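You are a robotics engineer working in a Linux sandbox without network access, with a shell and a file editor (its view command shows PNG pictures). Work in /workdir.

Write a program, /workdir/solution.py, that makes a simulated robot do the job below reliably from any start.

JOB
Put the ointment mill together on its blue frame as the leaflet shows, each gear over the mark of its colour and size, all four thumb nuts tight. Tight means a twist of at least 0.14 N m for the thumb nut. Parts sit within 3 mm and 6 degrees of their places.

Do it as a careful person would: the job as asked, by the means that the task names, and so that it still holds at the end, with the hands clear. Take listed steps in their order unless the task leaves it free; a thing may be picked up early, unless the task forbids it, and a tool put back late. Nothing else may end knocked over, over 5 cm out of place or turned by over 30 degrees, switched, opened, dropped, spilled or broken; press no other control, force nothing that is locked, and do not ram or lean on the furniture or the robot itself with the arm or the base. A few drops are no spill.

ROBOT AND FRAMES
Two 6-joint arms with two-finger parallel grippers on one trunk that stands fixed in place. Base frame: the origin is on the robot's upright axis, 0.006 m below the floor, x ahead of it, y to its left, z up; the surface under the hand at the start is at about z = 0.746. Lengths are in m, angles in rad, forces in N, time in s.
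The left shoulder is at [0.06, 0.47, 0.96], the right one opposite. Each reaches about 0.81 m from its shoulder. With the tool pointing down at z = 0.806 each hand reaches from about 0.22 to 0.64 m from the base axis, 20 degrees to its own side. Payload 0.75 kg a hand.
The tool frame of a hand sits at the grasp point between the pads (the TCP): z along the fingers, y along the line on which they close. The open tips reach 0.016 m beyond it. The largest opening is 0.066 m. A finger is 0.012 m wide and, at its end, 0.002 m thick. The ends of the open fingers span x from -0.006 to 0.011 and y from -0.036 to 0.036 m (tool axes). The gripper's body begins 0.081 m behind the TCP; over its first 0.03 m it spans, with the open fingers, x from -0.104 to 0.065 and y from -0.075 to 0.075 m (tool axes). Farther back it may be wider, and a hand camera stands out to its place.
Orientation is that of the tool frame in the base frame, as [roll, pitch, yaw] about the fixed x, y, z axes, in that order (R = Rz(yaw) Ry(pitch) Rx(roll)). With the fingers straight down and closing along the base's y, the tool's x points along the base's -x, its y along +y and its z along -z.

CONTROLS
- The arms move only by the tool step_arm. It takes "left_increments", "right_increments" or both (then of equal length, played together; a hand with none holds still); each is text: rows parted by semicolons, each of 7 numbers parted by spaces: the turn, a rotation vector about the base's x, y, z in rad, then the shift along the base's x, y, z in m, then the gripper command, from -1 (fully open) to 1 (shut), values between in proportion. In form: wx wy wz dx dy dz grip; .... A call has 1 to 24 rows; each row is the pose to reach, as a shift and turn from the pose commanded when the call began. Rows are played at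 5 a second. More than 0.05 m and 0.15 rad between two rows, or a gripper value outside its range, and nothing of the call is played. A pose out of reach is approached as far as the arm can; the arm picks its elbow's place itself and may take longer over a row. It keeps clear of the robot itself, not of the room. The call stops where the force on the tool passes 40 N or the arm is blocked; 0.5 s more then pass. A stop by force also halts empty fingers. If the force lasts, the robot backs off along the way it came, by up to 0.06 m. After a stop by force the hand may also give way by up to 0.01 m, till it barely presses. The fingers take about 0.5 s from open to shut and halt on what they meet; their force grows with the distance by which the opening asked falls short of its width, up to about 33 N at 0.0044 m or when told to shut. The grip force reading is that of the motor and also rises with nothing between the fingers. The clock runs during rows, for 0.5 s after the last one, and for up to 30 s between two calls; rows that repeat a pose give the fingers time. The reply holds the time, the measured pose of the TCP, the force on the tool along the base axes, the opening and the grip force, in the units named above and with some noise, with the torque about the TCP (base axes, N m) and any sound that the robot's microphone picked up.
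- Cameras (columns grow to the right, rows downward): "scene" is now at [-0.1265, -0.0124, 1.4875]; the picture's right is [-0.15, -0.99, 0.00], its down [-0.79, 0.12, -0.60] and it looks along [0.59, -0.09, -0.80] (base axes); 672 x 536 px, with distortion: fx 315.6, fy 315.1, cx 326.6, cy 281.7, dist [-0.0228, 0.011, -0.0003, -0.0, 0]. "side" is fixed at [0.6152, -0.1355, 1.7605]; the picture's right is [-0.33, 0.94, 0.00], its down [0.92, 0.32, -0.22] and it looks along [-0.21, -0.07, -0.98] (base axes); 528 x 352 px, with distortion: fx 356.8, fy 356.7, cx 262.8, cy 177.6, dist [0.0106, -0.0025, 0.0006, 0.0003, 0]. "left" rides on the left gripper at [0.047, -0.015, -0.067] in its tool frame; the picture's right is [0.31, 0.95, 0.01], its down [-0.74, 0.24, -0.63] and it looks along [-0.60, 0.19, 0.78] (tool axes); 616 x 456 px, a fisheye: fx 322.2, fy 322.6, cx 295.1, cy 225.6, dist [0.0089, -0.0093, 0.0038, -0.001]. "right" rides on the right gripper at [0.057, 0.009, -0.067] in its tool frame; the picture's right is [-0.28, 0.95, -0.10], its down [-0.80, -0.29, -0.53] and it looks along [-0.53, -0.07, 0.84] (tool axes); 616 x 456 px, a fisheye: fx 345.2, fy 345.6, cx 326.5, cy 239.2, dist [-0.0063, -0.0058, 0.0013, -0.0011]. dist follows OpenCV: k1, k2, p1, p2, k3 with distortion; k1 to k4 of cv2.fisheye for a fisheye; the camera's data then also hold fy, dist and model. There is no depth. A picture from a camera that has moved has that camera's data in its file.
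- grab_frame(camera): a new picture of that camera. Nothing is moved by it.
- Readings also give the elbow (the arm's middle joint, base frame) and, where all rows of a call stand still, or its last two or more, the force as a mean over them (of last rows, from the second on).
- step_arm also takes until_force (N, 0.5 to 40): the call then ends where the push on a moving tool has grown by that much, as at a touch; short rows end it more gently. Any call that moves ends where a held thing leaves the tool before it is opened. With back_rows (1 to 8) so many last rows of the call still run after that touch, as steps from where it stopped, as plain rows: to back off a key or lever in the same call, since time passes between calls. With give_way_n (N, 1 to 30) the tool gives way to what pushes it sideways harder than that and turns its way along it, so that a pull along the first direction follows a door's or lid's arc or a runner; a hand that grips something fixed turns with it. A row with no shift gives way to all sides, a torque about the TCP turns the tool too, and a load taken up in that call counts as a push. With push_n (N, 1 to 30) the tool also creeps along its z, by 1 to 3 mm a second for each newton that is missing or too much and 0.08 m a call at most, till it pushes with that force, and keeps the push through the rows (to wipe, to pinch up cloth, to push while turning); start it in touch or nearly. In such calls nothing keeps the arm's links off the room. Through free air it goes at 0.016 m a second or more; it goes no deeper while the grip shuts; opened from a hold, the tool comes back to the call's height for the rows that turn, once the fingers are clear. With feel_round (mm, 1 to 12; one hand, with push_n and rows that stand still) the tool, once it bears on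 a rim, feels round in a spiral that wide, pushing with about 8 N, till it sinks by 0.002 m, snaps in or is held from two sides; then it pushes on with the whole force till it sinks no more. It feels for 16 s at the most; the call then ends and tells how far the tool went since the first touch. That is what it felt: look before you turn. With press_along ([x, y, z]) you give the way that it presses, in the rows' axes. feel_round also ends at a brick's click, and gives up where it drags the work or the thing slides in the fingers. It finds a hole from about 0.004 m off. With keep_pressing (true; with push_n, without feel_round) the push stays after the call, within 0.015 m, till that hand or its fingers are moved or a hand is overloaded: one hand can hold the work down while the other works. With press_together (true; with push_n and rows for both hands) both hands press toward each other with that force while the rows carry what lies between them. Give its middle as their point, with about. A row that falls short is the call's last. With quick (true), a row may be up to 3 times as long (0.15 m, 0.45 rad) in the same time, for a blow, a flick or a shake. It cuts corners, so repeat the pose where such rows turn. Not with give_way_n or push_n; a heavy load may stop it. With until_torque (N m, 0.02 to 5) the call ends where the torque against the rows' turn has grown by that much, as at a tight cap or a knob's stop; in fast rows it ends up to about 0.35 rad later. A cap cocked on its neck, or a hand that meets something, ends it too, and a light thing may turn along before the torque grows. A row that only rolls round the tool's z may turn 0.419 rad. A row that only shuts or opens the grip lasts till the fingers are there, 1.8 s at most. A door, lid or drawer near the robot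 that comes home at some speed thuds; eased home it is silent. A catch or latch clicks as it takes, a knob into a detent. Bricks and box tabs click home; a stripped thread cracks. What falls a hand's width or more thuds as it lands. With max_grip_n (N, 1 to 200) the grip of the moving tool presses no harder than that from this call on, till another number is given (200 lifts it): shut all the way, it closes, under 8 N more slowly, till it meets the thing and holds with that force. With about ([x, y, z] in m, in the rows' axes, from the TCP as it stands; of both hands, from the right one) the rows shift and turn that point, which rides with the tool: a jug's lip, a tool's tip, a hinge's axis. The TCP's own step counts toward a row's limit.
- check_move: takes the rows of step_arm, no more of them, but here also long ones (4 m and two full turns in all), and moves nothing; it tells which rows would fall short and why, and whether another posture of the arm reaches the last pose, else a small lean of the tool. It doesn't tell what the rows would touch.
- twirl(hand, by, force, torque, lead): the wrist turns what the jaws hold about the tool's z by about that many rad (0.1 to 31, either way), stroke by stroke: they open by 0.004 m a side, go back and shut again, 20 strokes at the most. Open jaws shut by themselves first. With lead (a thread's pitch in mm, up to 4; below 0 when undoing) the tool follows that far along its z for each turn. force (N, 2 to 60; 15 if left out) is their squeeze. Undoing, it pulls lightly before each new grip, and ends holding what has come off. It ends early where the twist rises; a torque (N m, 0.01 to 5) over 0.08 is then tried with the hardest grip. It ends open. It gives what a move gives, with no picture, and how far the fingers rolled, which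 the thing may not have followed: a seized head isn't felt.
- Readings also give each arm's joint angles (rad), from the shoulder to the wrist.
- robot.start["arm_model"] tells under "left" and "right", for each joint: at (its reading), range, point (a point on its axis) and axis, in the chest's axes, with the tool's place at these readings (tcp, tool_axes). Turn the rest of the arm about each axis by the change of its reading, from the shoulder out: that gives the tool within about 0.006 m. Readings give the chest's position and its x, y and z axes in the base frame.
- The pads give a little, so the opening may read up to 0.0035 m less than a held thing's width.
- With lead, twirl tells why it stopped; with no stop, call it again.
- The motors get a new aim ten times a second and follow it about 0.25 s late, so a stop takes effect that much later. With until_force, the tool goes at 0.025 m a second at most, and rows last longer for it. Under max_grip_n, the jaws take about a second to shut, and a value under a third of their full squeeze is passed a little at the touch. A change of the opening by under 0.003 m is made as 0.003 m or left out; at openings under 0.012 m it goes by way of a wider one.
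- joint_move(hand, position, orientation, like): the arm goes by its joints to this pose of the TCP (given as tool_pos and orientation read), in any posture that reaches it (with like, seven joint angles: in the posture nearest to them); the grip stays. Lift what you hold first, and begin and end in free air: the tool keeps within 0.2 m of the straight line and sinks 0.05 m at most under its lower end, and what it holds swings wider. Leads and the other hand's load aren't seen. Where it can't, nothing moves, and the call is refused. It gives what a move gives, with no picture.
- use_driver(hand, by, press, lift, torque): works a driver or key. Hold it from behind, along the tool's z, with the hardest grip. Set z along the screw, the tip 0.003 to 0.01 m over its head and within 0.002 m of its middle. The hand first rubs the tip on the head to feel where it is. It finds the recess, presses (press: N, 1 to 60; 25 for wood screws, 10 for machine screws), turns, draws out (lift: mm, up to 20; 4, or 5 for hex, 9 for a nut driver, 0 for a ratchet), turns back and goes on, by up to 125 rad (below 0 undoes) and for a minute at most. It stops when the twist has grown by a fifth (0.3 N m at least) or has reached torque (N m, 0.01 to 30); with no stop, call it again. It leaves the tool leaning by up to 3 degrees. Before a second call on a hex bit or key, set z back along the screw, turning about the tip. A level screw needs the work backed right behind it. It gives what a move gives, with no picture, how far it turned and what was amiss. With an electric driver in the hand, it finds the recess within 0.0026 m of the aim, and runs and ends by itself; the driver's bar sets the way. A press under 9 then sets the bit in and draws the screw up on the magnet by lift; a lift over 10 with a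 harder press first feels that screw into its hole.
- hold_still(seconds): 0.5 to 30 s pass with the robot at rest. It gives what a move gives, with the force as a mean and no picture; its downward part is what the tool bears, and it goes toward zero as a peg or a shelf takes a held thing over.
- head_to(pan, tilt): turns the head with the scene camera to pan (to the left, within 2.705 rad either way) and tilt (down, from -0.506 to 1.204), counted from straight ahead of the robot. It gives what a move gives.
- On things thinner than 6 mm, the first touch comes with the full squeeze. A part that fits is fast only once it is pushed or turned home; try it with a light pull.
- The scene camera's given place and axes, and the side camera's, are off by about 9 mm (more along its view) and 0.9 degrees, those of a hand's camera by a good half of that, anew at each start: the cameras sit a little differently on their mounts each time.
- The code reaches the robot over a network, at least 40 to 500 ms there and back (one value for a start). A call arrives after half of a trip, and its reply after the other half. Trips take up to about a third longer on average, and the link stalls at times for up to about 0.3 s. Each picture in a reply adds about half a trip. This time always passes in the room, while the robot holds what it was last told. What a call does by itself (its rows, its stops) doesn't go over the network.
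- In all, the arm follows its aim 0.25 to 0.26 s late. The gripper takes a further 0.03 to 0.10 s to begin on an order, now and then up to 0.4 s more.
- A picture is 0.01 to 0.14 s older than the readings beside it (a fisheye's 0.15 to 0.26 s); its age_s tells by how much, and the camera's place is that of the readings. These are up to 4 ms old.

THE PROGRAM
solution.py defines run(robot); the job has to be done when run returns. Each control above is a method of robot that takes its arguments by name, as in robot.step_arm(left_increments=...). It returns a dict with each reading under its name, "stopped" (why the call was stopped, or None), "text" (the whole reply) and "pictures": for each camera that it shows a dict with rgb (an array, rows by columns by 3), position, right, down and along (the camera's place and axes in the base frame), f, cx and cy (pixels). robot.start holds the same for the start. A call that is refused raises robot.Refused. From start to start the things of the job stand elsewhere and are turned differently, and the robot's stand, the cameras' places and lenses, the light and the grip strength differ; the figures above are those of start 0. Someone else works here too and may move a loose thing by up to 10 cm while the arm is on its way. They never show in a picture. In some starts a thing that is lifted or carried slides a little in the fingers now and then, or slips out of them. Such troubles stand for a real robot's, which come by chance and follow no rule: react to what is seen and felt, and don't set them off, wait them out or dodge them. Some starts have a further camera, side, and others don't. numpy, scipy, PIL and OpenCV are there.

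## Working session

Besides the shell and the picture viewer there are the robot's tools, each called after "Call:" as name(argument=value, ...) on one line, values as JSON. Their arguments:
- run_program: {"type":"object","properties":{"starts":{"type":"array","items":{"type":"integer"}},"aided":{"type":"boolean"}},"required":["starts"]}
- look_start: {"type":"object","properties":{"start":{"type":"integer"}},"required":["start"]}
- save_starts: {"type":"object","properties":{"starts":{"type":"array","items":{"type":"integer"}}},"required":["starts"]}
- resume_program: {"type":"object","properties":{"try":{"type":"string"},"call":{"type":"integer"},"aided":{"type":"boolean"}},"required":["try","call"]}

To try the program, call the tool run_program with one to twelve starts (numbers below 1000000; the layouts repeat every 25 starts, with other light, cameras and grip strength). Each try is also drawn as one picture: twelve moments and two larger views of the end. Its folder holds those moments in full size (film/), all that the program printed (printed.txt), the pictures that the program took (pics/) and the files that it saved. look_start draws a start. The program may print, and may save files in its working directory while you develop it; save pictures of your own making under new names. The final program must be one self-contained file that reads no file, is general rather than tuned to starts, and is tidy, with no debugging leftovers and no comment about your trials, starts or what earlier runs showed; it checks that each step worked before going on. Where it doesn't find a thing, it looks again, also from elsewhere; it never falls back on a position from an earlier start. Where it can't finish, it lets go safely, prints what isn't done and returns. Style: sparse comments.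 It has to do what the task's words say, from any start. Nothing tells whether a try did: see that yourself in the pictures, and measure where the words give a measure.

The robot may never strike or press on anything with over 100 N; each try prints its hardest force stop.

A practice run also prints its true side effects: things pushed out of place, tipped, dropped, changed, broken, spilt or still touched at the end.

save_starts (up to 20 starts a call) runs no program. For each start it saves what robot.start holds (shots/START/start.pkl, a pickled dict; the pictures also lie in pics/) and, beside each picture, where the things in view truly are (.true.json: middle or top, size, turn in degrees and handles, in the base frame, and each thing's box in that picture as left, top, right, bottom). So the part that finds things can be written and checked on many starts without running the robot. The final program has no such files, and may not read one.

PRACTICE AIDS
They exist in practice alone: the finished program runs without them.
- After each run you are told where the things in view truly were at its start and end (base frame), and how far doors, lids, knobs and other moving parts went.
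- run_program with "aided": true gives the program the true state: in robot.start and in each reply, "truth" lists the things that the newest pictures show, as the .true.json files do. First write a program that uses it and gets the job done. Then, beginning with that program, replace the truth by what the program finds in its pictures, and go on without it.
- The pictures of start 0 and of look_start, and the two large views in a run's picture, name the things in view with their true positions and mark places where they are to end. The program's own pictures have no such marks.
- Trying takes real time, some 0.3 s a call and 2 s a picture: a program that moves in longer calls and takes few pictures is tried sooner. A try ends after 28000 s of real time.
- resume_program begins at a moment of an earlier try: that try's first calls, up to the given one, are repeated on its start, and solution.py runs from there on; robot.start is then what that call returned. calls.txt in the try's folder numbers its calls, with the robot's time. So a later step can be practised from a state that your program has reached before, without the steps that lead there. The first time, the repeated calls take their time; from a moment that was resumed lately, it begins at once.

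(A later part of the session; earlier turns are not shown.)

```bash
cd /workdir; wc -l src/*.py
```

```text
   110 src/a_geom.py
   157 src/b_shape.py
   227 src/c_models.py
   159 src/d_belief.py
   158 src/e_view.py
   157 src/f_fit.py
   305 src/g_arm.py
   147 src/h_world.py
   292 src/i_plan.py
   168 src/j_work.py
   216 src/k_hand.py
   208 src/l_job.py
  2304 total
```

```bash
cd /workdir; cat src/a_geom.py src/b_shape.py src/c_models.py
```

```text
"""Assembles the ointment mill: fits 3D models of the parts to the pictures and steers each part home by sight."""
import contextlib
import copy
import itertools
from collections import namedtuple

import cv2
import numpy as np
from scipy.spatial import ConvexHull
from scipy.spatial.transform import Rotation

MM = 0.001
DEG = np.pi / 180
EX, EY, EZ = np.eye(3)
HANDS = ("left", "right")
OTHER = {"left": "right", "right": "left"}


class Trouble(Exception):
    """A step did not work."""


# ---------------------------------------------------------------- poses

def norm(v):
    return np.linalg.norm(v, axis=-1)


def unit(v):
    v = np.asarray(v, float)
    return v / np.maximum(norm(v), 1e-12)[..., None]


def capped(v, length):
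    return v * min(1.0, length / max(norm(v), 1e-12))


def wrap(angle):
    return (angle + np.pi) % (2 * np.pi) - np.pi


def rot(vector):
    return cv2.Rodrigues(np.asarray(vector, float))[0]


def rotvec(R):
    return Rotation.from_matrix(R[:3, :3]).as_rotvec()


def pose(p=(0, 0, 0), R=None):
    T = np.eye(4)
    T[:3, 3] = p
    if R is not None:
        T[:3, :3] = R
    return T


def flat_pose(x, y, z, yaw):
    return pose((x, y, z), rot(EZ * yaw))


def inv(T):
    return pose(-T[:3, :3].T @ T[:3, 3], T[:3, :3].T)


def apply(T, points):
    return np.asarray(points, float) @ T[:3, :3].T + T[:3, 3]


def shifted(T, d):
    return pose(T[:3, 3] + d, T[:3, :3])


def nudged(T, step):
    return pose(T[:3, 3] + step[:3], rot(step[3:]) @ T[:3, :3])


def turned(T, vector, point):
    R = rot(vector)
    return pose(point + R @ (T[:3, 3] - point), R @ T[:3, :3])


def gap(A, B):
    """The shift and turn that take pose B to pose A."""
    return np.r_[A[:3, 3] - B[:3, 3], rotvec(A[:3, :3] @ B[:3, :3].T)]


def line(A, B, spacing):
    """Poses from A, which is left out, to B."""
    step = gap(B, A)
    count = int(max(norm(step[:3]) / spacing, norm(step[3:]) / 0.1)) + 1
    return [nudged(A, step * (i + 1) / count) for i in range(count)]


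def yaw_of(T):
    return np.arctan2(T[1, 0] - T[0, 1], T[0, 0] + T[1, 1])


def tilt_of(T):
    return np.arccos(np.clip(T[2, 2], -1, 1))


def swing(a, b):
    """The shortest turn from direction a to direction b."""
    axis = np.cross(a, b)
    if norm(axis) < 1e-9:
        return np.zeros(3) if a @ b > 0 else np.pi * unit(np.cross(a, np.eye(3)[np.argmin(abs(a))]))
    return unit(axis) * np.arctan2(norm(axis), a @ b)


# ---------------------------------------------------------------- shapes

PAINTS = ("blue", "yellow", "red", "green", "brass", "black", "white", "steel")


class Shape:
    """A solid made of convex pieces (given in mm), sampled along the edges that a camera can see."""

    def __init__(self, spacing=3.0, creases=0.5):
        self.spacing, self.creases = spacing, creases
        self.pieces, self.planes, self.paints, self.rows, self.wire = [], [], [], [], []

    def _sample(self, centres, tangents, n1=0.0, n2=0.0, radius=0.0, side=0.0, piece=-1, weight=1.0):
        rows = np.zeros((len(centres), 16))
        rows[:, 0:3], rows[:, 3:6], rows[:, 6:9], rows[:, 9:12] = centres, tangents, n1, n2
        rows[:, 12:] = radius, side, piece, weight
        self.rows.append(rows)

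    def _between(self, a, b, spacing=None):
        count = max(1, round(norm(b - a) / (spacing or self.spacing)))
        return a + (np.arange(count)[:, None] + 0.5) / count * (b - a)

    def _spokes(self, axis, radius, count=None):
        count = count or max(12, round(2 * np.pi * radius / self.spacing))
        u = unit(np.cross(axis, np.eye(3)[np.argmin(abs(axis))]))
        angle = np.arange(count)[:, None] * 2 * np.pi / count
        return np.cos(angle) * u + np.sin(angle) * np.cross(axis, u)

    def solid(self, corners, paint):
        hull = ConvexHull(corners)
        self.pieces.append(hull.points[hull.vertices])
        self.planes.append(np.unique(hull.equations.round(5), axis=0))
        self.paints.append(paint)
        edges = [(*hull.points[np.intersect1d(hull.simplices[i], hull.simplices[j])], *hull.equations[[i, j], :3])
                 for i, neighbours in enumerate(hull.neighbors) for j in neighbours[neighbours > i]
                 if hull.equations[i, :3] @ hull.equations[j, :3] < 0.97]
        self.wire += [self.pieces[-1]] + [self._between(a, b, 5.0) for a, b, _, _ in edges]
        return edges

    def block(self, corners, paint, bevel=0.0):
        for a, b, n1, n2 in self.solid(np.array(corners, float), paint):
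            if norm(b - a) > 3.1:
                centres = self._between(a, b) - bevel * (n1 + n2) / (1 + n1 @ n2)
                self._sample(centres, unit(b - a), n1, n2, bevel, piece=len(self.pieces) - 1)

    def box(self, xs, ys, zs, paint, bevel=0.0):
        self.block(list(itertools.product(xs, ys, zs)), paint, bevel)

    def prism(self, xs, outline, paint, bevel=0.0):
        self.block([(x, y, z) for x in xs for y, z in outline], paint, bevel)

    def drum(self, a, b, radius, paint, bevel=0.0, weight=1.0, rims=(True, True)):
        a, b = np.array(a, float), np.array(b, float)
        axis = unit(b - a)
        rim = radius * self._spokes(axis, radius, 16 if radius > 8 else 8)
        self.solid(np.vstack([a + rim, b + rim]), paint)
        piece = len(self.pieces) - 1
        for side in (-1, 1):
            self._sample(self._between(a + bevel * axis, b - bevel * axis), axis, radius=radius, side=side,
                         piece=piece, weight=weight)
        spokes = self._spokes(axis, radius)
        for end, out, wanted in zip((a, b), (-axis, axis), rims):
            if wanted:
                self._sample(end - bevel * out + (radius - bevel) * spokes, np.cross(axis, spokes), spokes, out,
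                             bevel, piece=piece, weight=weight)

    def ring(self, centre, axis, radius, weight=1.0):
        spokes = self._spokes(axis, radius)
        self._sample(np.array(centre) + radius * spokes, np.cross(axis, spokes), axis, axis, weight=weight)

    def patch(self, xs, ys, z):
        corners = np.array([(xs[0], ys[0], z), (xs[1], ys[0], z), (xs[1], ys[1], z), (xs[0], ys[1], z)], float)
        for a, b in zip(corners, np.roll(corners, 1, 0)):
            self._sample(self._between(a, b), unit(b - a), EZ, EZ)

    def finish(self, folds=1):
        """`folds` tells how often the shape looks about the same in a turn about its z."""
        self.folds = folds
        self.first = np.cumsum([0] + [len(p) for p in self.planes[:-1]])
        self.faces = np.vstack(self.planes) * [1, 1, 1, MM]
        self.pieces = [p * MM for p in self.pieces]
        self.corners = np.vstack(self.pieces)
        self.corners = self.corners[ConvexHull(self.corners).vertices]
        self.middle = (self.corners.min(0) + self.corners.max(0)) / 2
        self.half = self.corners.max(0) - self.middle
        self.reach = norm(self.corners - self.middle).max()
        rows = np.vstack(self.rows)
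        rows[:, [0, 1, 2, 12]] *= MM
        rows = rows[self._is_crease(rows)]
        self.centre, self.tangent, self.n1, self.n2 = (rows[:, i:i + 3] for i in (0, 3, 6, 9))
        self.radius, self.side, self.piece, self.weight = rows[:, 12:].T
        wire = np.vstack(self.wire) * MM
        self.wire = wire[self.distance(wire) > -0.2 * MM]
        self.inside = self._inside()
        return self

    def _inside(self):
        """Points inside the pieces, a fair share of them for each paint."""
        rng, points = np.random.default_rng(0), []
        sizes = np.array([np.prod(np.sort(np.ptp(piece, axis=0))[1:]) for piece in self.pieces])
        for paint in sorted(set(self.paints)):
            chance = sizes * (np.array(self.paints) == paint)
            for i in rng.choice(len(sizes), round(6 + 30 * chance.sum() / sizes.sum()), p=chance / chance.sum()):
                points.append(rng.dirichlet(np.full(len(self.pieces[i]), 3 / len(self.pieces[i]))) @ self.pieces[i])
        return np.array(points)

    def _is_crease(self, rows):
        """False for edges that lie inside the solid or in a flat joint between two pieces."""
        n1, n2 = rows[:, 6:9], rows[:, 9:12]
        corner = rows[:, :3] + rows[:, 12:13] * (n1 + n2) / (1 + (n1 * n2).sum(1, keepdims=True))
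        across = np.cross(rows[:, 3:6], n1)
        filled = sum((self.distance(corner + 0.1 * MM * (np.cos(a) * n1 + np.sin(a) * across)) < 0).astype(int)
                     for a in (np.arange(24) + 0.5) * np.pi / 12)
        return (rows[:, 13] != 0) | (rows[:, 14] < 0) | ((filled != 12) & (filled < 23))

    def distance(self, points):
        """About how far points lie outside the solid (below 0 inside)."""
        height = points @ self.faces[:, :3].T + self.faces[:, 3]
        return np.maximum.reduceat(height, self.first, axis=1).min(1)

    def crossings(self, eye, points, grow):
        """For each point and piece, where the line from the eye enters the piece (0 to 1, or infinity)."""
        start = self.faces[:, :3] @ eye + self.faces[:, 3] - grow
        rate = (points - eye) @ self.faces[:, :3].T
        rate[abs(rate) < 1e-12] = 1e-12
        t = -start / rate
        enter = np.maximum.reduceat(np.where(rate < 0, t, 0), self.first, axis=1)
        leave = np.minimum.reduceat(np.where(rate > 0, t, 1), self.first, axis=1)
        return np.where(np.maximum(enter, 0) < np.minimum(leave, 1), enter, np.inf)

    def surface(self, eye):
        """Points of the surface seen from the eye, and the number of each one's paint."""
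        enter = self.crossings(eye, self.inside, 0.1 * MM)
        paints = np.array([PAINTS.index(paint) for paint in self.paints])
        return eye + enter.min(1, keepdims=True) * (self.inside - eye), paints[enter.argmin(1)]

    def outline(self, eye):
        """The edge points seen from the eye: places, tangents and weights."""
        sight = eye - self.centre
        sight -= (sight * self.tangent).sum(1, keepdims=True) * self.tangent
        lean = np.minimum(self.radius / np.maximum(norm(sight), 1e-9), 1)[:, None]
        sight = unit(sight)
        front1, front2 = (sight * self.n1).sum(1), (sight * self.n2).sum(1)
        bisector = unit(self.n1 + self.n2)
        out = np.cross(self.tangent, sight)
        out *= np.where(self.side != 0, self.side, np.sign((out * bisector).sum(1)))[:, None]
        out = out * np.sqrt(1 - lean ** 2) + sight * lean
        contour = (self.side != 0) | (front1 * front2 < 0)
        points = self.centre + self.radius[:, None] * np.where(contour[:, None], out, bisector)
        weight = self.weight * np.where(contour | (self.piece < 0), 1, self.creases)
        seen = np.flatnonzero(((contour & (lean[:, 0] < 0.9)) | (np.minimum(front1, front2) > 0.1)) & (weight > 0))
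        hidden = np.isfinite(self.crossings(eye, points[seen] + 0.6 * MM * sight[seen], -0.4 * MM))
        hidden &= self.piece[seen, None] != np.arange(len(self.pieces))
        seen = seen[~hidden.any(1)]
        return points[seen], self.tangent[seen], weight[seen]


# ---------------------------------------------------------------- the kit (mm; x right, y to the rear, z up)

def frame_shape():
    s = Shape(4.0)
    s.box((-102, 102), (-119, 119), (0, 12), "blue", 1.2)
    s.box((-53.5, 53.5), (89, 108.7), (12, 57.7), "blue", 0.9)
    teeth = ((-47, -17.6), (5.6, 19.4), (42.6, 56.4), (79.6, 108.7))
    for side in (-1, 1):
        xs = (53.5 * side, 70.2 * side)
        s.box(xs, (-47, 108.7), (12, 70), "blue", 0.9)
        for i, (a, b) in enumerate(teeth):
            s.prism(xs, [(a, 70), (b, 70), (a, 86), (b, 86), (a + 2 * (i > 0), 88.1), (b - 2 * (i < 3), 88.1)],
                    "blue", 0.9)
        for end in (-1, 1):
            s.drum((62 * side, 31 + 69 * end, 88), (62 * side, 31 + 69 * end, 134), 2.9, "steel", 0.8)
            s.drum((87 * side, 31 + 74 * end, 12), (87 * side, 31 + 74 * end, 22), 3, "steel", 0.8)
        s.drum((12 * side, -43, 12), (12 * side, -43, 22), 3, "steel", 0.8)
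        s.patch((73.8 * side, 96.3 * side), (-34.3, 96.1), 12.2)
    for side, y, half in ((1, -6, 12), (1, 31, 20.8), (-1, 31, 11), (-1, 68, 22)):
        s.patch((76.2 * side, 93.9 * side), (y - half, y + half), 12.2)
    s.patch((-97.3, -34.8), (-107.6, -87.1), 12.2)
    s.ring((0, -87.4, 16.6), EZ, 26.4)
    s.ring((0, -87.4, 16.6), EZ, 28.8, 0.5)
    return s.finish()


def roller_shape(red, green):
    s = Shape()
    s.drum((-52.2, 0, 0), (52.2, 0, 0), 18.1, "white", 1.8)
    for side, radius, paint in ((-1, red, "red"), (1, green, "green")):
        s.box((54.3 * side, 69.9 * side), (-10.9, 10.9), (-12.2, 12.2), "brass", 0.3)
        s.box((54.6 * side, 69.7 * side), (-5.9, 5.9), (12.2, 30), "brass", 0.3)
        if radius:
            s.drum((78 * side, 0, 0), (86 * side, 0, 0), radius, paint, weight=0.5)
    return s.finish()


def cradle_shape():
    s = Shape(5.0)
    s.box((-72, 72), (-90, 90), (0, 6), "brass")
    for side in (-1, 1):
        s.box((54 * side, 70 * side), (-88, 88), (6, 24), "brass")
    return s.finish(2)


def bar_shape():
    s = Shape()
    s.box((-9, 9), (-80, 80), (0, 11.9), "steel", 0.3)
    s.drum((0, 18.5, 11.9), (0, 18.5, 21), 2.6, "steel", 0.8)
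    for y in (-69, 69):
        s.ring((0, y, 11.9), EZ, 3.2, 1.5)
    return s.finish(2)


def guard_shape():
    s = Shape(4.0)
    s.box((7.8, 11), (-66, 66), (0, 98), "yellow", 1)
    s.box((-11, 11), (-82, 82), (98, 101), "yellow", 1)
    for end in (-1, 1):
        s.box((-11, 11), (66 * end, 82 * end), (0, 98), "yellow", 1)
    s.box((3.2, 8.8), (-21.7, 21.7), (101, 121), "yellow", 1)
    return s.finish(2)


def hopper_shape():
    s = Shape()
    corners = ((1, 1), (1, -1), (-1, -1), (-1, 1))
    for i in range(4):
        s.block([(a * (x - wall), b * (y - wall), z) for a, b in (corners[i], corners[i - 1])
                 for x, y, z in ((44, 8.1, 0), (50, 23, 42)) for wall in (0, 2.1)], "steel")
    for side in (-1, 1):
        s.box((46.2 * side, 71 * side), (-9.8, 9.8), (18.2, 21.5), "steel")
        s.ring((62 * side, 0, 21.5), EZ, 3.6)
    return s.finish(2)


def chute_shape():
    s = Shape()
    s.box((-21.9, 21.9), (-8.8, 8.8), (0, 42.5), "black", 0.5)
    ends = ((18.6, -28, 41), (48.6, 16, 61.3))
    s.block([(side * x, y, z - d) for x, y, z in ends for side in (-1, 1) for d in (0, 3.3)], "steel")
    for side in (-1, 1):
        s.block([(side * (x - w), y, z + d) for x, y, z in ends for w in (0, 2.6) for d in (0, 11.9)], "steel")
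    return s.finish()


def pot_shape():
    s = Shape()
    s.drum((0, 0, 0), (0, 0, 32.1), 25, "steel")
    s.ring((0, 0, 32.1), EZ, 22.2)
    return s.finish(99)


def nut_shape():
    s = Shape(2.0)
    s.drum((0, 0, 5), (0, 0, 16.2), 13, "black", 2.2)
    s.drum((0, 0, 0), (0, 0, 5), 7.4, "black", rims=(True, False))
    s.ring((0, 0, 16.2), EZ, 2.9)
    s.ring((0, 0, 0), -EZ, 2.9)
    return s.finish(99)


# ---------------------------------------------------------------- the hand (mm, tool axes)

WEDGE = np.array([(-1.5, 0, 15.7), (8.4, 0, 15.7), (8.4, 1.6, 15.7), (-1.5, 1.6, 15.7),
                  (-14.3, 3.4, -21.6), (16, 3.4, -21.6), (16, 17.5, -21.6), (-14.3, 17.5, -21.6)])


def finger_shape(side):
    s = Shape(1.5, creases=0.0)
    knee = [(x, y, -44) for x in (-22, 22) for y in (5.3, 27)]
    root = [(x, y, z) for x, z in ((-24, -50), (30, -49), (34, -58), (-24, -81), (28, -81)) for y in (5.3, 34)]
    for corners in (WEDGE, np.vstack([WEDGE[4:], knee]), np.vstack([knee, root])):
        s.block(corners * [1, side, 1], "black")
    s.finish()
    s.weight = s.weight * (s.centre[:, 2] > -20 * MM)
    return s


def palm_shape():
    s = Shape(8.0)
    s.box((-32, 32), (-75, 75), (-108, -81), "black")
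    s.box((-106, -32), (-26, 26), (-142, -93), "black")
    s.box((32, 70), (-30, 30), (-100, -62), "black")
    s.box((-35, 35), (-35, 35), (-230, -108), "black")
    return s.finish()


def link_shape():
    s = Shape(20.0)
    s.box((-32, 32), (-32, 32), (-320, 0), "black")
    return s.finish()


def stand_shape():
    s = Shape(200.0)
    s.box((0, 172), (-560, 560), (740, 835), "black")
    return s.finish()


TIP = WEDGE[:2].mean(0) * MM
FINGERS = {side: finger_shape(side) for side in (-1, 1)}
PALM, LINK, STAND = palm_shape(), link_shape(), stand_shape()


# ---------------------------------------------------------------- how each part is held and where it goes

Grasp = namedtuple("Grasp", "R point back width play cost")
LEANS = range(-56, 57, 8)


class Kind:
    """A sort of part. It fits its place in `turns` attitudes, meets it `entry` above it and comes in by `gate`."""

    def __init__(self, name, shape, holds, turns=1, entry=0.0, gate=(0, 0, 0), weight=1.0):
        self.name, self.shape, self.grasps, self.turns, self.weight = name, shape, list(holds), turns, weight
        self.entry, self.gate = entry * MM, np.array(gate) * MM


def grasps(point, across, into, width, play, leans, cost=0.0, tip=TIP):
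    """Holds with the fingertips down to `point`, closing along `across` and leaning about that line."""
    for lean, flip in itertools.product(np.array(leans) * DEG, (1, -1)):
        y, z = flip * across, rot(across * lean) @ into
        R = np.c_[np.cross(y, z), y, z]
        yield Grasp(R, np.array(point) * MM, R @ tip + into * 5 * MM * abs(np.sin(lean)), width * MM, play * MM, cost)


def roller_grasps():
    for x, roll in itertools.product((-15, 0, 15), range(-42, 43, 7)):
        R = rot(EX * roll * DEG)
        yield from grasps(x * EX - 7 * R[:, 2], R[:, 1], -R[:, 2], 36.2, 9, range(-40, 41, 10), abs(x) / 30)


def round_grasps(height, width, play, tip):
    for yaw in range(0, 180, 20):
        yield from grasps(EZ * height, rot(EZ * yaw * DEG) @ EX, -EZ, width, play, range(-40, 41, 10), tip=tip)


def chute_grasps():
    for side, along in itertools.product((-1, 1), (0.35, 0.5, 0.65)):
        point, across = (side * (17.3 + 30 * along), -28 + 44 * along, 42.5 + 20.3 * along), unit((44, -30 * side, 0))
        into = unit(np.cross((30 * side, 44, 20.3), across))
        yield from grasps(point, across, into, 2.2, 14, range(-50, 51, 10), 2 * (0.65 - along))


def stud_grasps():
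    """Holds on the two front studs that leave room for the other hand."""
    for side, yaw, lean in itertools.product((-1, 1), range(0, 180, 15), LEANS):
        across, depth = rot(EZ * yaw * DEG) @ EY, min(0.026, 0.03 * np.cos(lean * DEG))
        for grasp in grasps((62 * side, -38, 119), across, -EZ, 5.8, 26, [lean], abs(across[0]), TIP - depth * EZ):
            if (side * (PALM.corners @ grasp.R[0] + grasp.point[0] - grasp.back[0])).min() > 0.028:
                yield grasp


def line_grasps(points, across, width, play, costs):
    return [grasp for point, cost in zip(points, costs)
            for grasp in grasps(point, across, -EZ, width, play, LEANS, cost)]


def roller_kind(name, red, green):
    return Kind(name, roller_shape(red, green), roller_grasps(), 1, 24, (0, 0, 38), 13.0)


FRAME = Kind("frame", frame_shape(), stud_grasps())
DRIVE = roller_kind("drive roller", 12.9, 22.7)
FEED = roller_kind("feed roller", 24.2, 0)
OUTLET = roller_kind("outlet roller", 0, 14.2)
POT = Kind("pot", pot_shape(), round_grasps(15, 50, 16, TIP), 18, 5, (0, -3, 20))
CHUTE = Kind("chute", chute_shape(), chute_grasps(), 1, 10, (0, -4, 26))
GUARD = Kind("guard", guard_shape(), line_grasps([(6, 0, 104)], EX, 5.6, 20, [0]), 1, 10, (12, 0, 26))
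BAR = Kind("clamp bar", bar_shape(), line_grasps([(0, y, 2.5) for y in (0, -20, 20)], EX, 18, 12, (0, 1, 1)), 1, 22,
           (0, 0, 38))
NUT = Kind("thumb nut", nut_shape(), round_grasps(3, 26, 14, TIP * EZ), 18, 3.7, (0, 0, 19))
HOPPER = Kind("hopper", hopper_shape(), line_grasps([(0, 0, 27)], EY, 46, 18, [0]), 2, 9, (0, 0, 32))
ROLLERS = (DRIVE, FEED, OUTLET)
CRADLE, CRADLE_HEIGHT = cradle_shape(), 36 * MM
THREAD, PITCH, TIGHT = 6.3 * MM, 1.0 * MM, 0.205

# The leaflet's steps: a part, and where it is set on the frame (x, y, z in mm, turn in degrees).
STEPS = [(DRIVE, (0, 31, 82, 0)), (FEED, (0, 68, 82, 0)), (OUTLET, (0, -6, 82, 0)),
         (POT, (0, -87.4, 12, 0)), (CHUTE, (0, -43, 12, 0)),
         (GUARD, (-87, 31, 12, 180)), (GUARD, (87, 31, 12, 0)),
         (BAR, (-62, 31, 112, 0)), (BAR, (62, 31, 112, 0)),
         *[(NUT, (x, y, 130.3, 0)) for y in (100, -38) for x in (62, -62)],
         (HOPPER, (0, 49.5, 105.7, 0))]
```

```bash
cd /workdir; cat src/i_plan.py
```

```text
# ---------------------------------------------------------------- planning

Carry = namedtuple("Carry", "cost arm grasp target drop")
BERTH, STAND_BERTH, LEVEL = 0.02, 0.021, 0.015
EASY_REACH, EASY_BEND = 0.635, 0.95


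def hand_solids(T, opening):
    return [Solid(FINGERS[side], T @ pose(EY * side * opening / 2)) for side in (-1, 1)] + [Solid(PALM, T)]


def arm_solids(arm, q, opening):
    return hand_solids(arm.pose_at(q), opening) + [Solid(LINK, links(arm.shoulder, q)[3])]


def clearance(solids, obstacles, enough):
    return min([enough] + [a.clearance(b, enough) for a in solids for b in obstacles])


def way_out(T):
    """The steepest way up that leads straight out from between the fingers."""
    return unit(EZ - T[2, 1] * T[:3, 1])


def outlook(arm, target, distance, azimuth, slant, roll):
    """The pose of the hand at which its camera has the target just beside the fingertips."""
    R = rot(-EZ * arm.side * azimuth * DEG) @ rot(-EY * slant * DEG)
    eye = target + distance * R[:, 2]
    R = R @ rot(EZ * roll * DEG) @ rot(EY * 18 * DEG) @ DOWN
    return pose(eye - R @ arm.mount.value[:3, 3], R)


def stations(a, b):
    return np.linspace(a, b, int(abs(b - a) @ (0.5, 0.4, 0.2, 0.2, 0.2, 0.1) / 0.025) + 2)


class Planner:
    """Chooses holds and ways that the arms can reach and that touch nothing."""

    def __init__(self, world, arms):
        self.world, self.arms, self.stand, self.failures = world, arms, Solid(STAND, np.eye(4)), []

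    def hold(self, grasp):
        return pose(grasp.point * self.world.size - grasp.back, grasp.R)

    def opening(self, grasp, play=None):
        return min(WIDEST, grasp.width * self.world.size + (grasp.play if play is None else play))

    def free_space(self, solids, obstacles, enough):
        """The clearance from the obstacles, the robot's stand and the leaflet that leans back behind the work."""
        corners = np.vstack([solid.world(solid.shape.corners) for solid in solids])
        rear = (self.world.rear + 0.35 * (corners[:, 2] - self.world.height) - corners[:, 0]).min()
        return min(rear, clearance(solids, obstacles + [self.stand], enough))

    def grip_space(self, arm, T, opening, obstacles):
        solids = arm_solids(arm, arm.solve(T), opening)
        lowest = [solid.world(solid.shape.corners)[:, 2].min() - self.world.height for solid in solids]
        return min(self.free_space(solids[:2], obstacles, 4 * MM), min(lowest[:2]) + 2 * MM,
                   self.free_space(solids[2:], obstacles, 8 * MM) - 4 * MM, min(lowest[2:]) - 4 * MM,
                   clearance(solids, [self.stand], STAND_BERTH + 4 * MM) - STAND_BERTH)

    def strain(self, arm, T):
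        """A cost for working at a pose; infinite where it, or the air above it, is out of reach."""
        if norm(T[:3, 3] - WRIST * T[:3, 2] - arm.shoulder) > UPPER_ARM + FOREARM + 0.01:
            return np.inf
        q = arm.solve(T)
        if arm.room(q) < 0.03 or (q[2] < 0.45 and arm.room(arm.solve(shifted(T, EZ * 0.04))) < 0.01):
            return np.inf
        tight = np.maximum(0, [(0.8 - q[2]) / 0.25, (0.5 - q[4]) / 0.25, (q[1] - 1.25) / 0.12])
        failed = sum(np.exp(-norm(gap(T, F) / np.repeat([0.1, 0.4], 3)) ** 2) for by, F in self.failures if by is arm)
        return tight @ tight + 0.2 * q[3] ** 2 + 0.03 * q[5] ** 2 + 1.5 * (1 + T[2, 2]) + 1.5 * failed

    def carries(self, part, start, targets, arms, holds):
        """All reachable ways to take the part from `start` to one of the targets, the easiest first."""
        turns = [pose(R=rot(EZ * 2 * np.pi * i / part.kind.turns)) for i in range(part.kind.turns)]
        found, known = [], {}
        for arm, grasp in itertools.product(arms, holds):
            hold = self.hold(grasp)
            cost = grasp.cost + self.strain(arm, start @ hold)
            for (i, target), turn in itertools.product(enumerate(targets), turns if np.isfinite(cost) else ()):
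                key = (arm.name, i, *np.rint(turn @ hold * 999.9).flat)
                if key not in known:
                    known[key] = self.strain(arm, target @ turn @ hold)
                if np.isfinite(known[key]):
                    found.append(Carry(cost + known[key], arm, grasp, target @ turn, 0.0))
        return sorted(found, key=lambda carry: carry.cost)

    def best_carry(self, part, targets, arms=None, holds=None):
        start, obstacles, best, known = part.T, self.world.solids(part), None, {}

        def space(arm, T, opening, own=None):
            key = (arm.name, opening, *np.rint(T * 999.9).flat)
            if key not in known:
                known[key] = self.grip_space(arm, T, opening, obstacles)
                if own is not None and clearance(hand_solids(T, opening), [own], MM) < MM:
                    known[key] = -1.0
            return known[key]

        for carry in self.carries(part, start, targets, arms or self.arms, part.kind.grasps if holds is None else holds):
            if best and carry.cost >= best.cost:
                break
            hold = self.hold(carry.grasp)
            taking = space(carry.arm, start @ hold, self.opening(carry.grasp), part.solid(start))
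            # The rollers nearly touch, so the fingers may have to let one slide the last bit down its slots.
            for drop in np.arange(0, 15 if part.kind in ROLLERS else 1, 2) * MM if taking > 0.5 * MM else ():
                leaving = space(carry.arm, shifted(carry.target, EZ * drop) @ hold, self.opening(carry.grasp, 3 * MM))
                leaving += 2 * MM * (part.kind in ROLLERS)
                cost = carry.cost + drop / (5 * MM) + sum(max(0, 4 - s / MM) ** 2 / 4 for s in (taking, leaving))
                if leaving > 0.5 * MM and (not best or cost < best.cost):
                    best = carry._replace(cost=cost, drop=drop)
        return best

    @staticmethod
    def swept(arm, q):
        solids = arm_solids(arm, q, max(arm.grip, arm.opening))
        return solids + [arm.load.solid(arm.pose_at(q) @ arm.load.offset.value)] if arm.load else solids

    def in_air(self, solids, obstacles):
        lowest = min(solid.world(solid.shape.corners)[:, 2].min() for solid in solids)
        return lowest > self.world.height + BERTH and self.free_space(solids, obstacles, BERTH) >= BERTH

    def ascent(self, arm, T, obstacles):
        """Postures at each level above a pose. A stretched arm draws in as it rises, where it has room to."""
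        way = [arm.solve(T)]
        for level in range(1, 21):
            above = shifted(arm.pose_at(way[-1]), EZ * LEVEL)
            way.append(arm.solve(above))
            if level > 1 and way[-1][2] < EASY_BEND:
                drawn = arm.solve(above, min(EASY_BEND, way[-2][2] + 0.05))
                if self.free_space(self.swept(arm, drawn), obstacles, 0.01) >= 0.01:
                    way[-1] = drawn
        return way

    def route(self, arm, goal):
        """Postures that lead up, over whatever stands between, and down to just above the goal."""
        obstacles, ends = self.world.solids(arm.load), (arm.hand.T, goal)
        up, down = (self.ascent(arm, T, obstacles) for T in ends)
        for height in min(T[2, 3] for T in ends) + np.arange(20) * LEVEL:
            i, j = (int(np.ceil(max(0, height - T[2, 3]) / LEVEL)) for T in ends)
            if all(self.in_air(self.swept(arm, q), obstacles) for q in stations(up[i], down[j])):
                break
        way = [(arm.pose_at(q), q[2]) for q in up[i:0:-2][::-1] + down[j:j + 1] + down[j:0:-2] + down[:1] * 2]
        return [arm.solve(shifted(T, EZ * arm.sag(T)), np.clip(bend, LOWEST[2], EASY_BEND)) for T, bend in way]

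    def meets(self, arm, route, obstacles, berth):
        return any(clearance(self.swept(arm, q), obstacles, berth) < berth
                   for a, b in zip(route, route[1:]) for q in stations(a, b)[:0:-2])

    def crosses(self, arm, route, berth=0.04):
        """Whether a route meets the other arm, or ends between that and its parking place."""
        other = arm.other
        return (self.meets(arm, route, self.swept(other, other.q), berth)
                or self.meets(other, [other.q, other.solve(other.parking)], self.swept(arm, route[-1]), berth))

    def outlooks(self, arm, target, distances, slants, rolls=(0,)):
        """Poses in free air and in easy reach from which the hand's camera faces the target."""
        obstacles = self.world.solids()
        for angles in itertools.product(distances, range(-30, 136, 15), slants, rolls):
            T = outlook(arm, target, *angles)
            q = arm.solve(T)
            if (arm.room(q) > 0.2 and abs(q[3]) < 1.4
                    and self.in_air(arm_solids(arm, arm.solve(shifted(T, -EZ * 0.01)), WIDEST), obstacles)):
                yield T

    def tour(self, arm, target, count):
        """Outlooks on the target from high up, in postures as unlike as can be."""
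        poses = [T for T in self.outlooks(arm, target, (0.27, 0.35), (15, 30, 42, 54), (-50, 0, 50))
                 if T[2, 3] > self.world.height + 0.185 and T[0, 3] < max(target[0], 0.35)]
        if not poses:
            return []
        postures = np.array([arm.solve(T) for T in poses])
        chosen = [np.argmin(norm(postures - np.median(postures, 0)))]
        while len(chosen) < min(count, len(poses)):
            chosen.append(np.argmax(norm(postures[:, None] - postures[chosen]).min(1)))
        for i in range(1, len(chosen)):
            chosen[i:] = sorted(chosen[i:], key=lambda k: norm(postures[k] - postures[chosen[i - 1]]))
        return [poses[i] for i in chosen]

    def vantage(self, arm, part, poses):
        """Where this hand best watches a part that the other hand takes through these poses."""
        fixed = self.world.solids(part) + [body.solid() for body in arm.other.bodies() + [arm.rig.stand]]
        subjects = [part.solid(T) for T in poses]
        target, options = np.mean([solid.middle for solid in subjects], 0), []
        for T in self.outlooks(arm, target, (0.17, 0.21, 0.26, 0.32), (35, 50, 65), (-40, 0, 40)):
            view = arm.view.moved(T @ arm.mount.value)
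            apart = norm(np.cross(unit(target - view.eye), unit(target - (arm.other.hand.T @ arm.other.mount.value)[:3, 3])))
            options.append(((0.5 + apart) / np.sqrt(norm(target - view.eye)) - 0.1 * norm(arm.solve(T) - arm.q), T, view))
        best, best_pose = 0.0, None
        for worth, T, view in sorted(options, key=lambda option: -option[0]):
            if worth > best and not self.crosses(arm, [arm.solve(arm.parking), arm.solve(T)], 0.06):
                hiding = fixed + hand_solids(T, WIDEST)[:2]
                worth *= np.mean([view.sees(view.edges(s, framed=False)[0][::3], hiding).mean() for s in subjects]) ** 0.7
                if worth > best:
                    best, best_pose = worth, T
        return best_pose

    def free_spots(self, part, keep_out=(), turn=0.0):
        """Poses on the bare table at which the part is clear of all else, and of the solids in `keep_out`."""
        obstacles = self.world.solids(part) + list(keep_out)
        solids = [part.solid(flat_pose(x, y, self.world.height, yaw_of(part.T) + turn))
                  for x in np.arange(0.22, 0.56, 0.02) for y in np.arange(*self.world.sides, 0.02)]
        return [s.T for s in solids if self.world.is_bare(s) and self.free_space([s], obstacles, 0.028) >= 0.028]

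    def ferry(self, part, keep_out, **limits):
        """A carry that sets the part down nearby, well clear of the last of the solids in `keep_out`."""
        def cost(T):
            return norm(gap(T, part.T)[:2]) - 3 * part.solid(T).clearance(keep_out[-1], 0.07) + 3 * max(0, T[0, 3] - 0.48)

        for T in sorted(self.free_spots(part, keep_out), key=cost)[:120:2]:
            carry = self.best_carry(part, [T], **limits)
            if carry:
                return carry
        raise Trouble(f"there is no room to put the {part.name} aside")

    def relay(self, part, target):
        """A carry that sets the part down where it can be taken anew for the target."""
        spots = [T for turn in (0, 60, -60) for T in self.free_spots(part, turn=turn * DEG)[::3]]
        for T in sorted(spots, key=lambda T: norm(gap(T, target)[:2]))[:90]:
            carry = self.best_carry(part, [T])
            with part.supposed(T):
                if carry and self.best_carry(part, [target]):
                    return carry
        raise Trouble(f"the {part.name} is out of reach")

    def work_strain(self, frame, margin):
        """How hard the nuts and the guards are to get at with the frame at this pose, or by the margin farther off."""
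        world, frame = self.world, shifted(frame, EX * margin)
        studs = [world.seat_pose(seat, frame)[:3, 3] + EZ * 0.02 for kind, seat in STEPS if kind is NUT]
        total = sum(min(self.strain(arm, pose(stud, DOWN)) for arm in self.arms) for stud in studs)
        for guard in world.loose(GUARD)[:1]:
            arm = self.arms[int(guard.T[1, 3] < 0)]
            seats = [world.seat_pose(seat, frame) for kind, seat in STEPS if kind is GUARD]
            far = shifted(min(seats, key=lambda T: arm.side * T[1, 3]), -EY * arm.side * margin)
            total += min(8, *(2 * self.strain(arm, far @ self.hold(grasp)) for grasp in GUARD.grasps))
        return total

    def blockers(self, body, track):
        """What is in the way of a body that slides along a track, and the cost of clearing it."""
        start, swept = body.solid(), [body.solid(T) for T in track]
        found = [other for other in self.world.bodies if body not in (other, other.parent)
                 and clearance([other.solid()], swept, 0.02) < min(0.02, other.solid().clearance(start, 0.025) - 3 * MM)]
        movable = [part for part in found if part in self.world.loose(*KIT) and part.kind not in ROLLERS]
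        return movable, sum(1.5 if part.kind in (NUT, POT) else 3 for part in movable) + 30 * (len(found) - len(movable))

    def frame_track(self):
        """Poses through which to slide the frame to where both hands can work on it, and what is in the way."""
        frame, options = self.world.frame, []
        for x, y, yaw in itertools.product((0.305, 0.32, 0.34), np.arange(-0.13, 0.05, 0.01), (-90, -84, -78)):
            spot = flat_pose(x, y, frame.T[2, 3], yaw * DEG)
            cost = self.work_strain(spot, 0.016) + ((y + 0.025) / 0.04) ** 2 + (x - 0.31) / 0.025 - yaw / 20
            if np.isfinite(cost) and self.free_space([frame.solid(spot)], [], 0.015) >= 0.015:
                for share in (0.5, 0.1):
                    bend = nudged(frame.T, gap(spot, frame.T) * (0.5, share, 0, 0, 0, share))
                    options.append((cost + 0.5 - share, line(frame.T, bend, 0.022) + line(bend, spot, 0.022)))
        best = (np.inf, None, None)
        for cost, track in sorted(options, key=lambda option: option[0]):
            if cost < best[0]:
                blockers, effort = self.blockers(frame, track)
                best = min(best, (cost + effort, track, blockers), key=lambda option: option[0])
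        return best[1:]

    def stud_holds(self, track):
        """A hold for each hand, and as much of the track as they can follow."""
        def follows(arm, grasp):
            postures = (arm.solve(T @ self.hold(grasp)) for T in track[::-2])
            return grasp.point[0] * arm.side < 0 and all(q[4] > 0.35 and arm.room(q) > 0.03 for q in postures)

        while track:
            carries = [self.best_carry(self.world.frame, track[-1:], [arm], [g for g in FRAME.grasps if follows(arm, g)])
                       for arm in self.arms]
            if all(carries):
                return carries, track
            track = track[:len(track) * 2 // 3]
        raise Trouble("the frame is out of reach")

    def roller_reach(self, cradle):
        """How far the farthest roller is from a shoulder with the cradle at this pose."""
        with self.world.cradle.supposed(cradle):
            return max(min(norm(roller.T[:2, 3] - arm.shoulder[:2]) for arm in self.arms)
                       for roller in self.world.loose(*ROLLERS))

    def cradle_track(self, reach):
        """Poses through which to draw the cradle till all its rollers are within that reach, and what is in the way."""
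        cradle, options = self.world.cradle, []
        for aside in np.array([0.04, 0.02, 0]) * np.sign(cradle.T[1, 3]):
            spots = [shifted(cradle.T, (-nearer, aside, 0)) for nearer in np.arange(0.01, 0.3, 0.005)]
            spot = next((T for T in spots if self.roller_reach(T) < reach), spots[-1])
            track = line(cradle.T, spot, 0.025)
            options.append((track, *self.blockers(cradle, track)))
        return min(options, key=lambda option: option[2])[:2]
```

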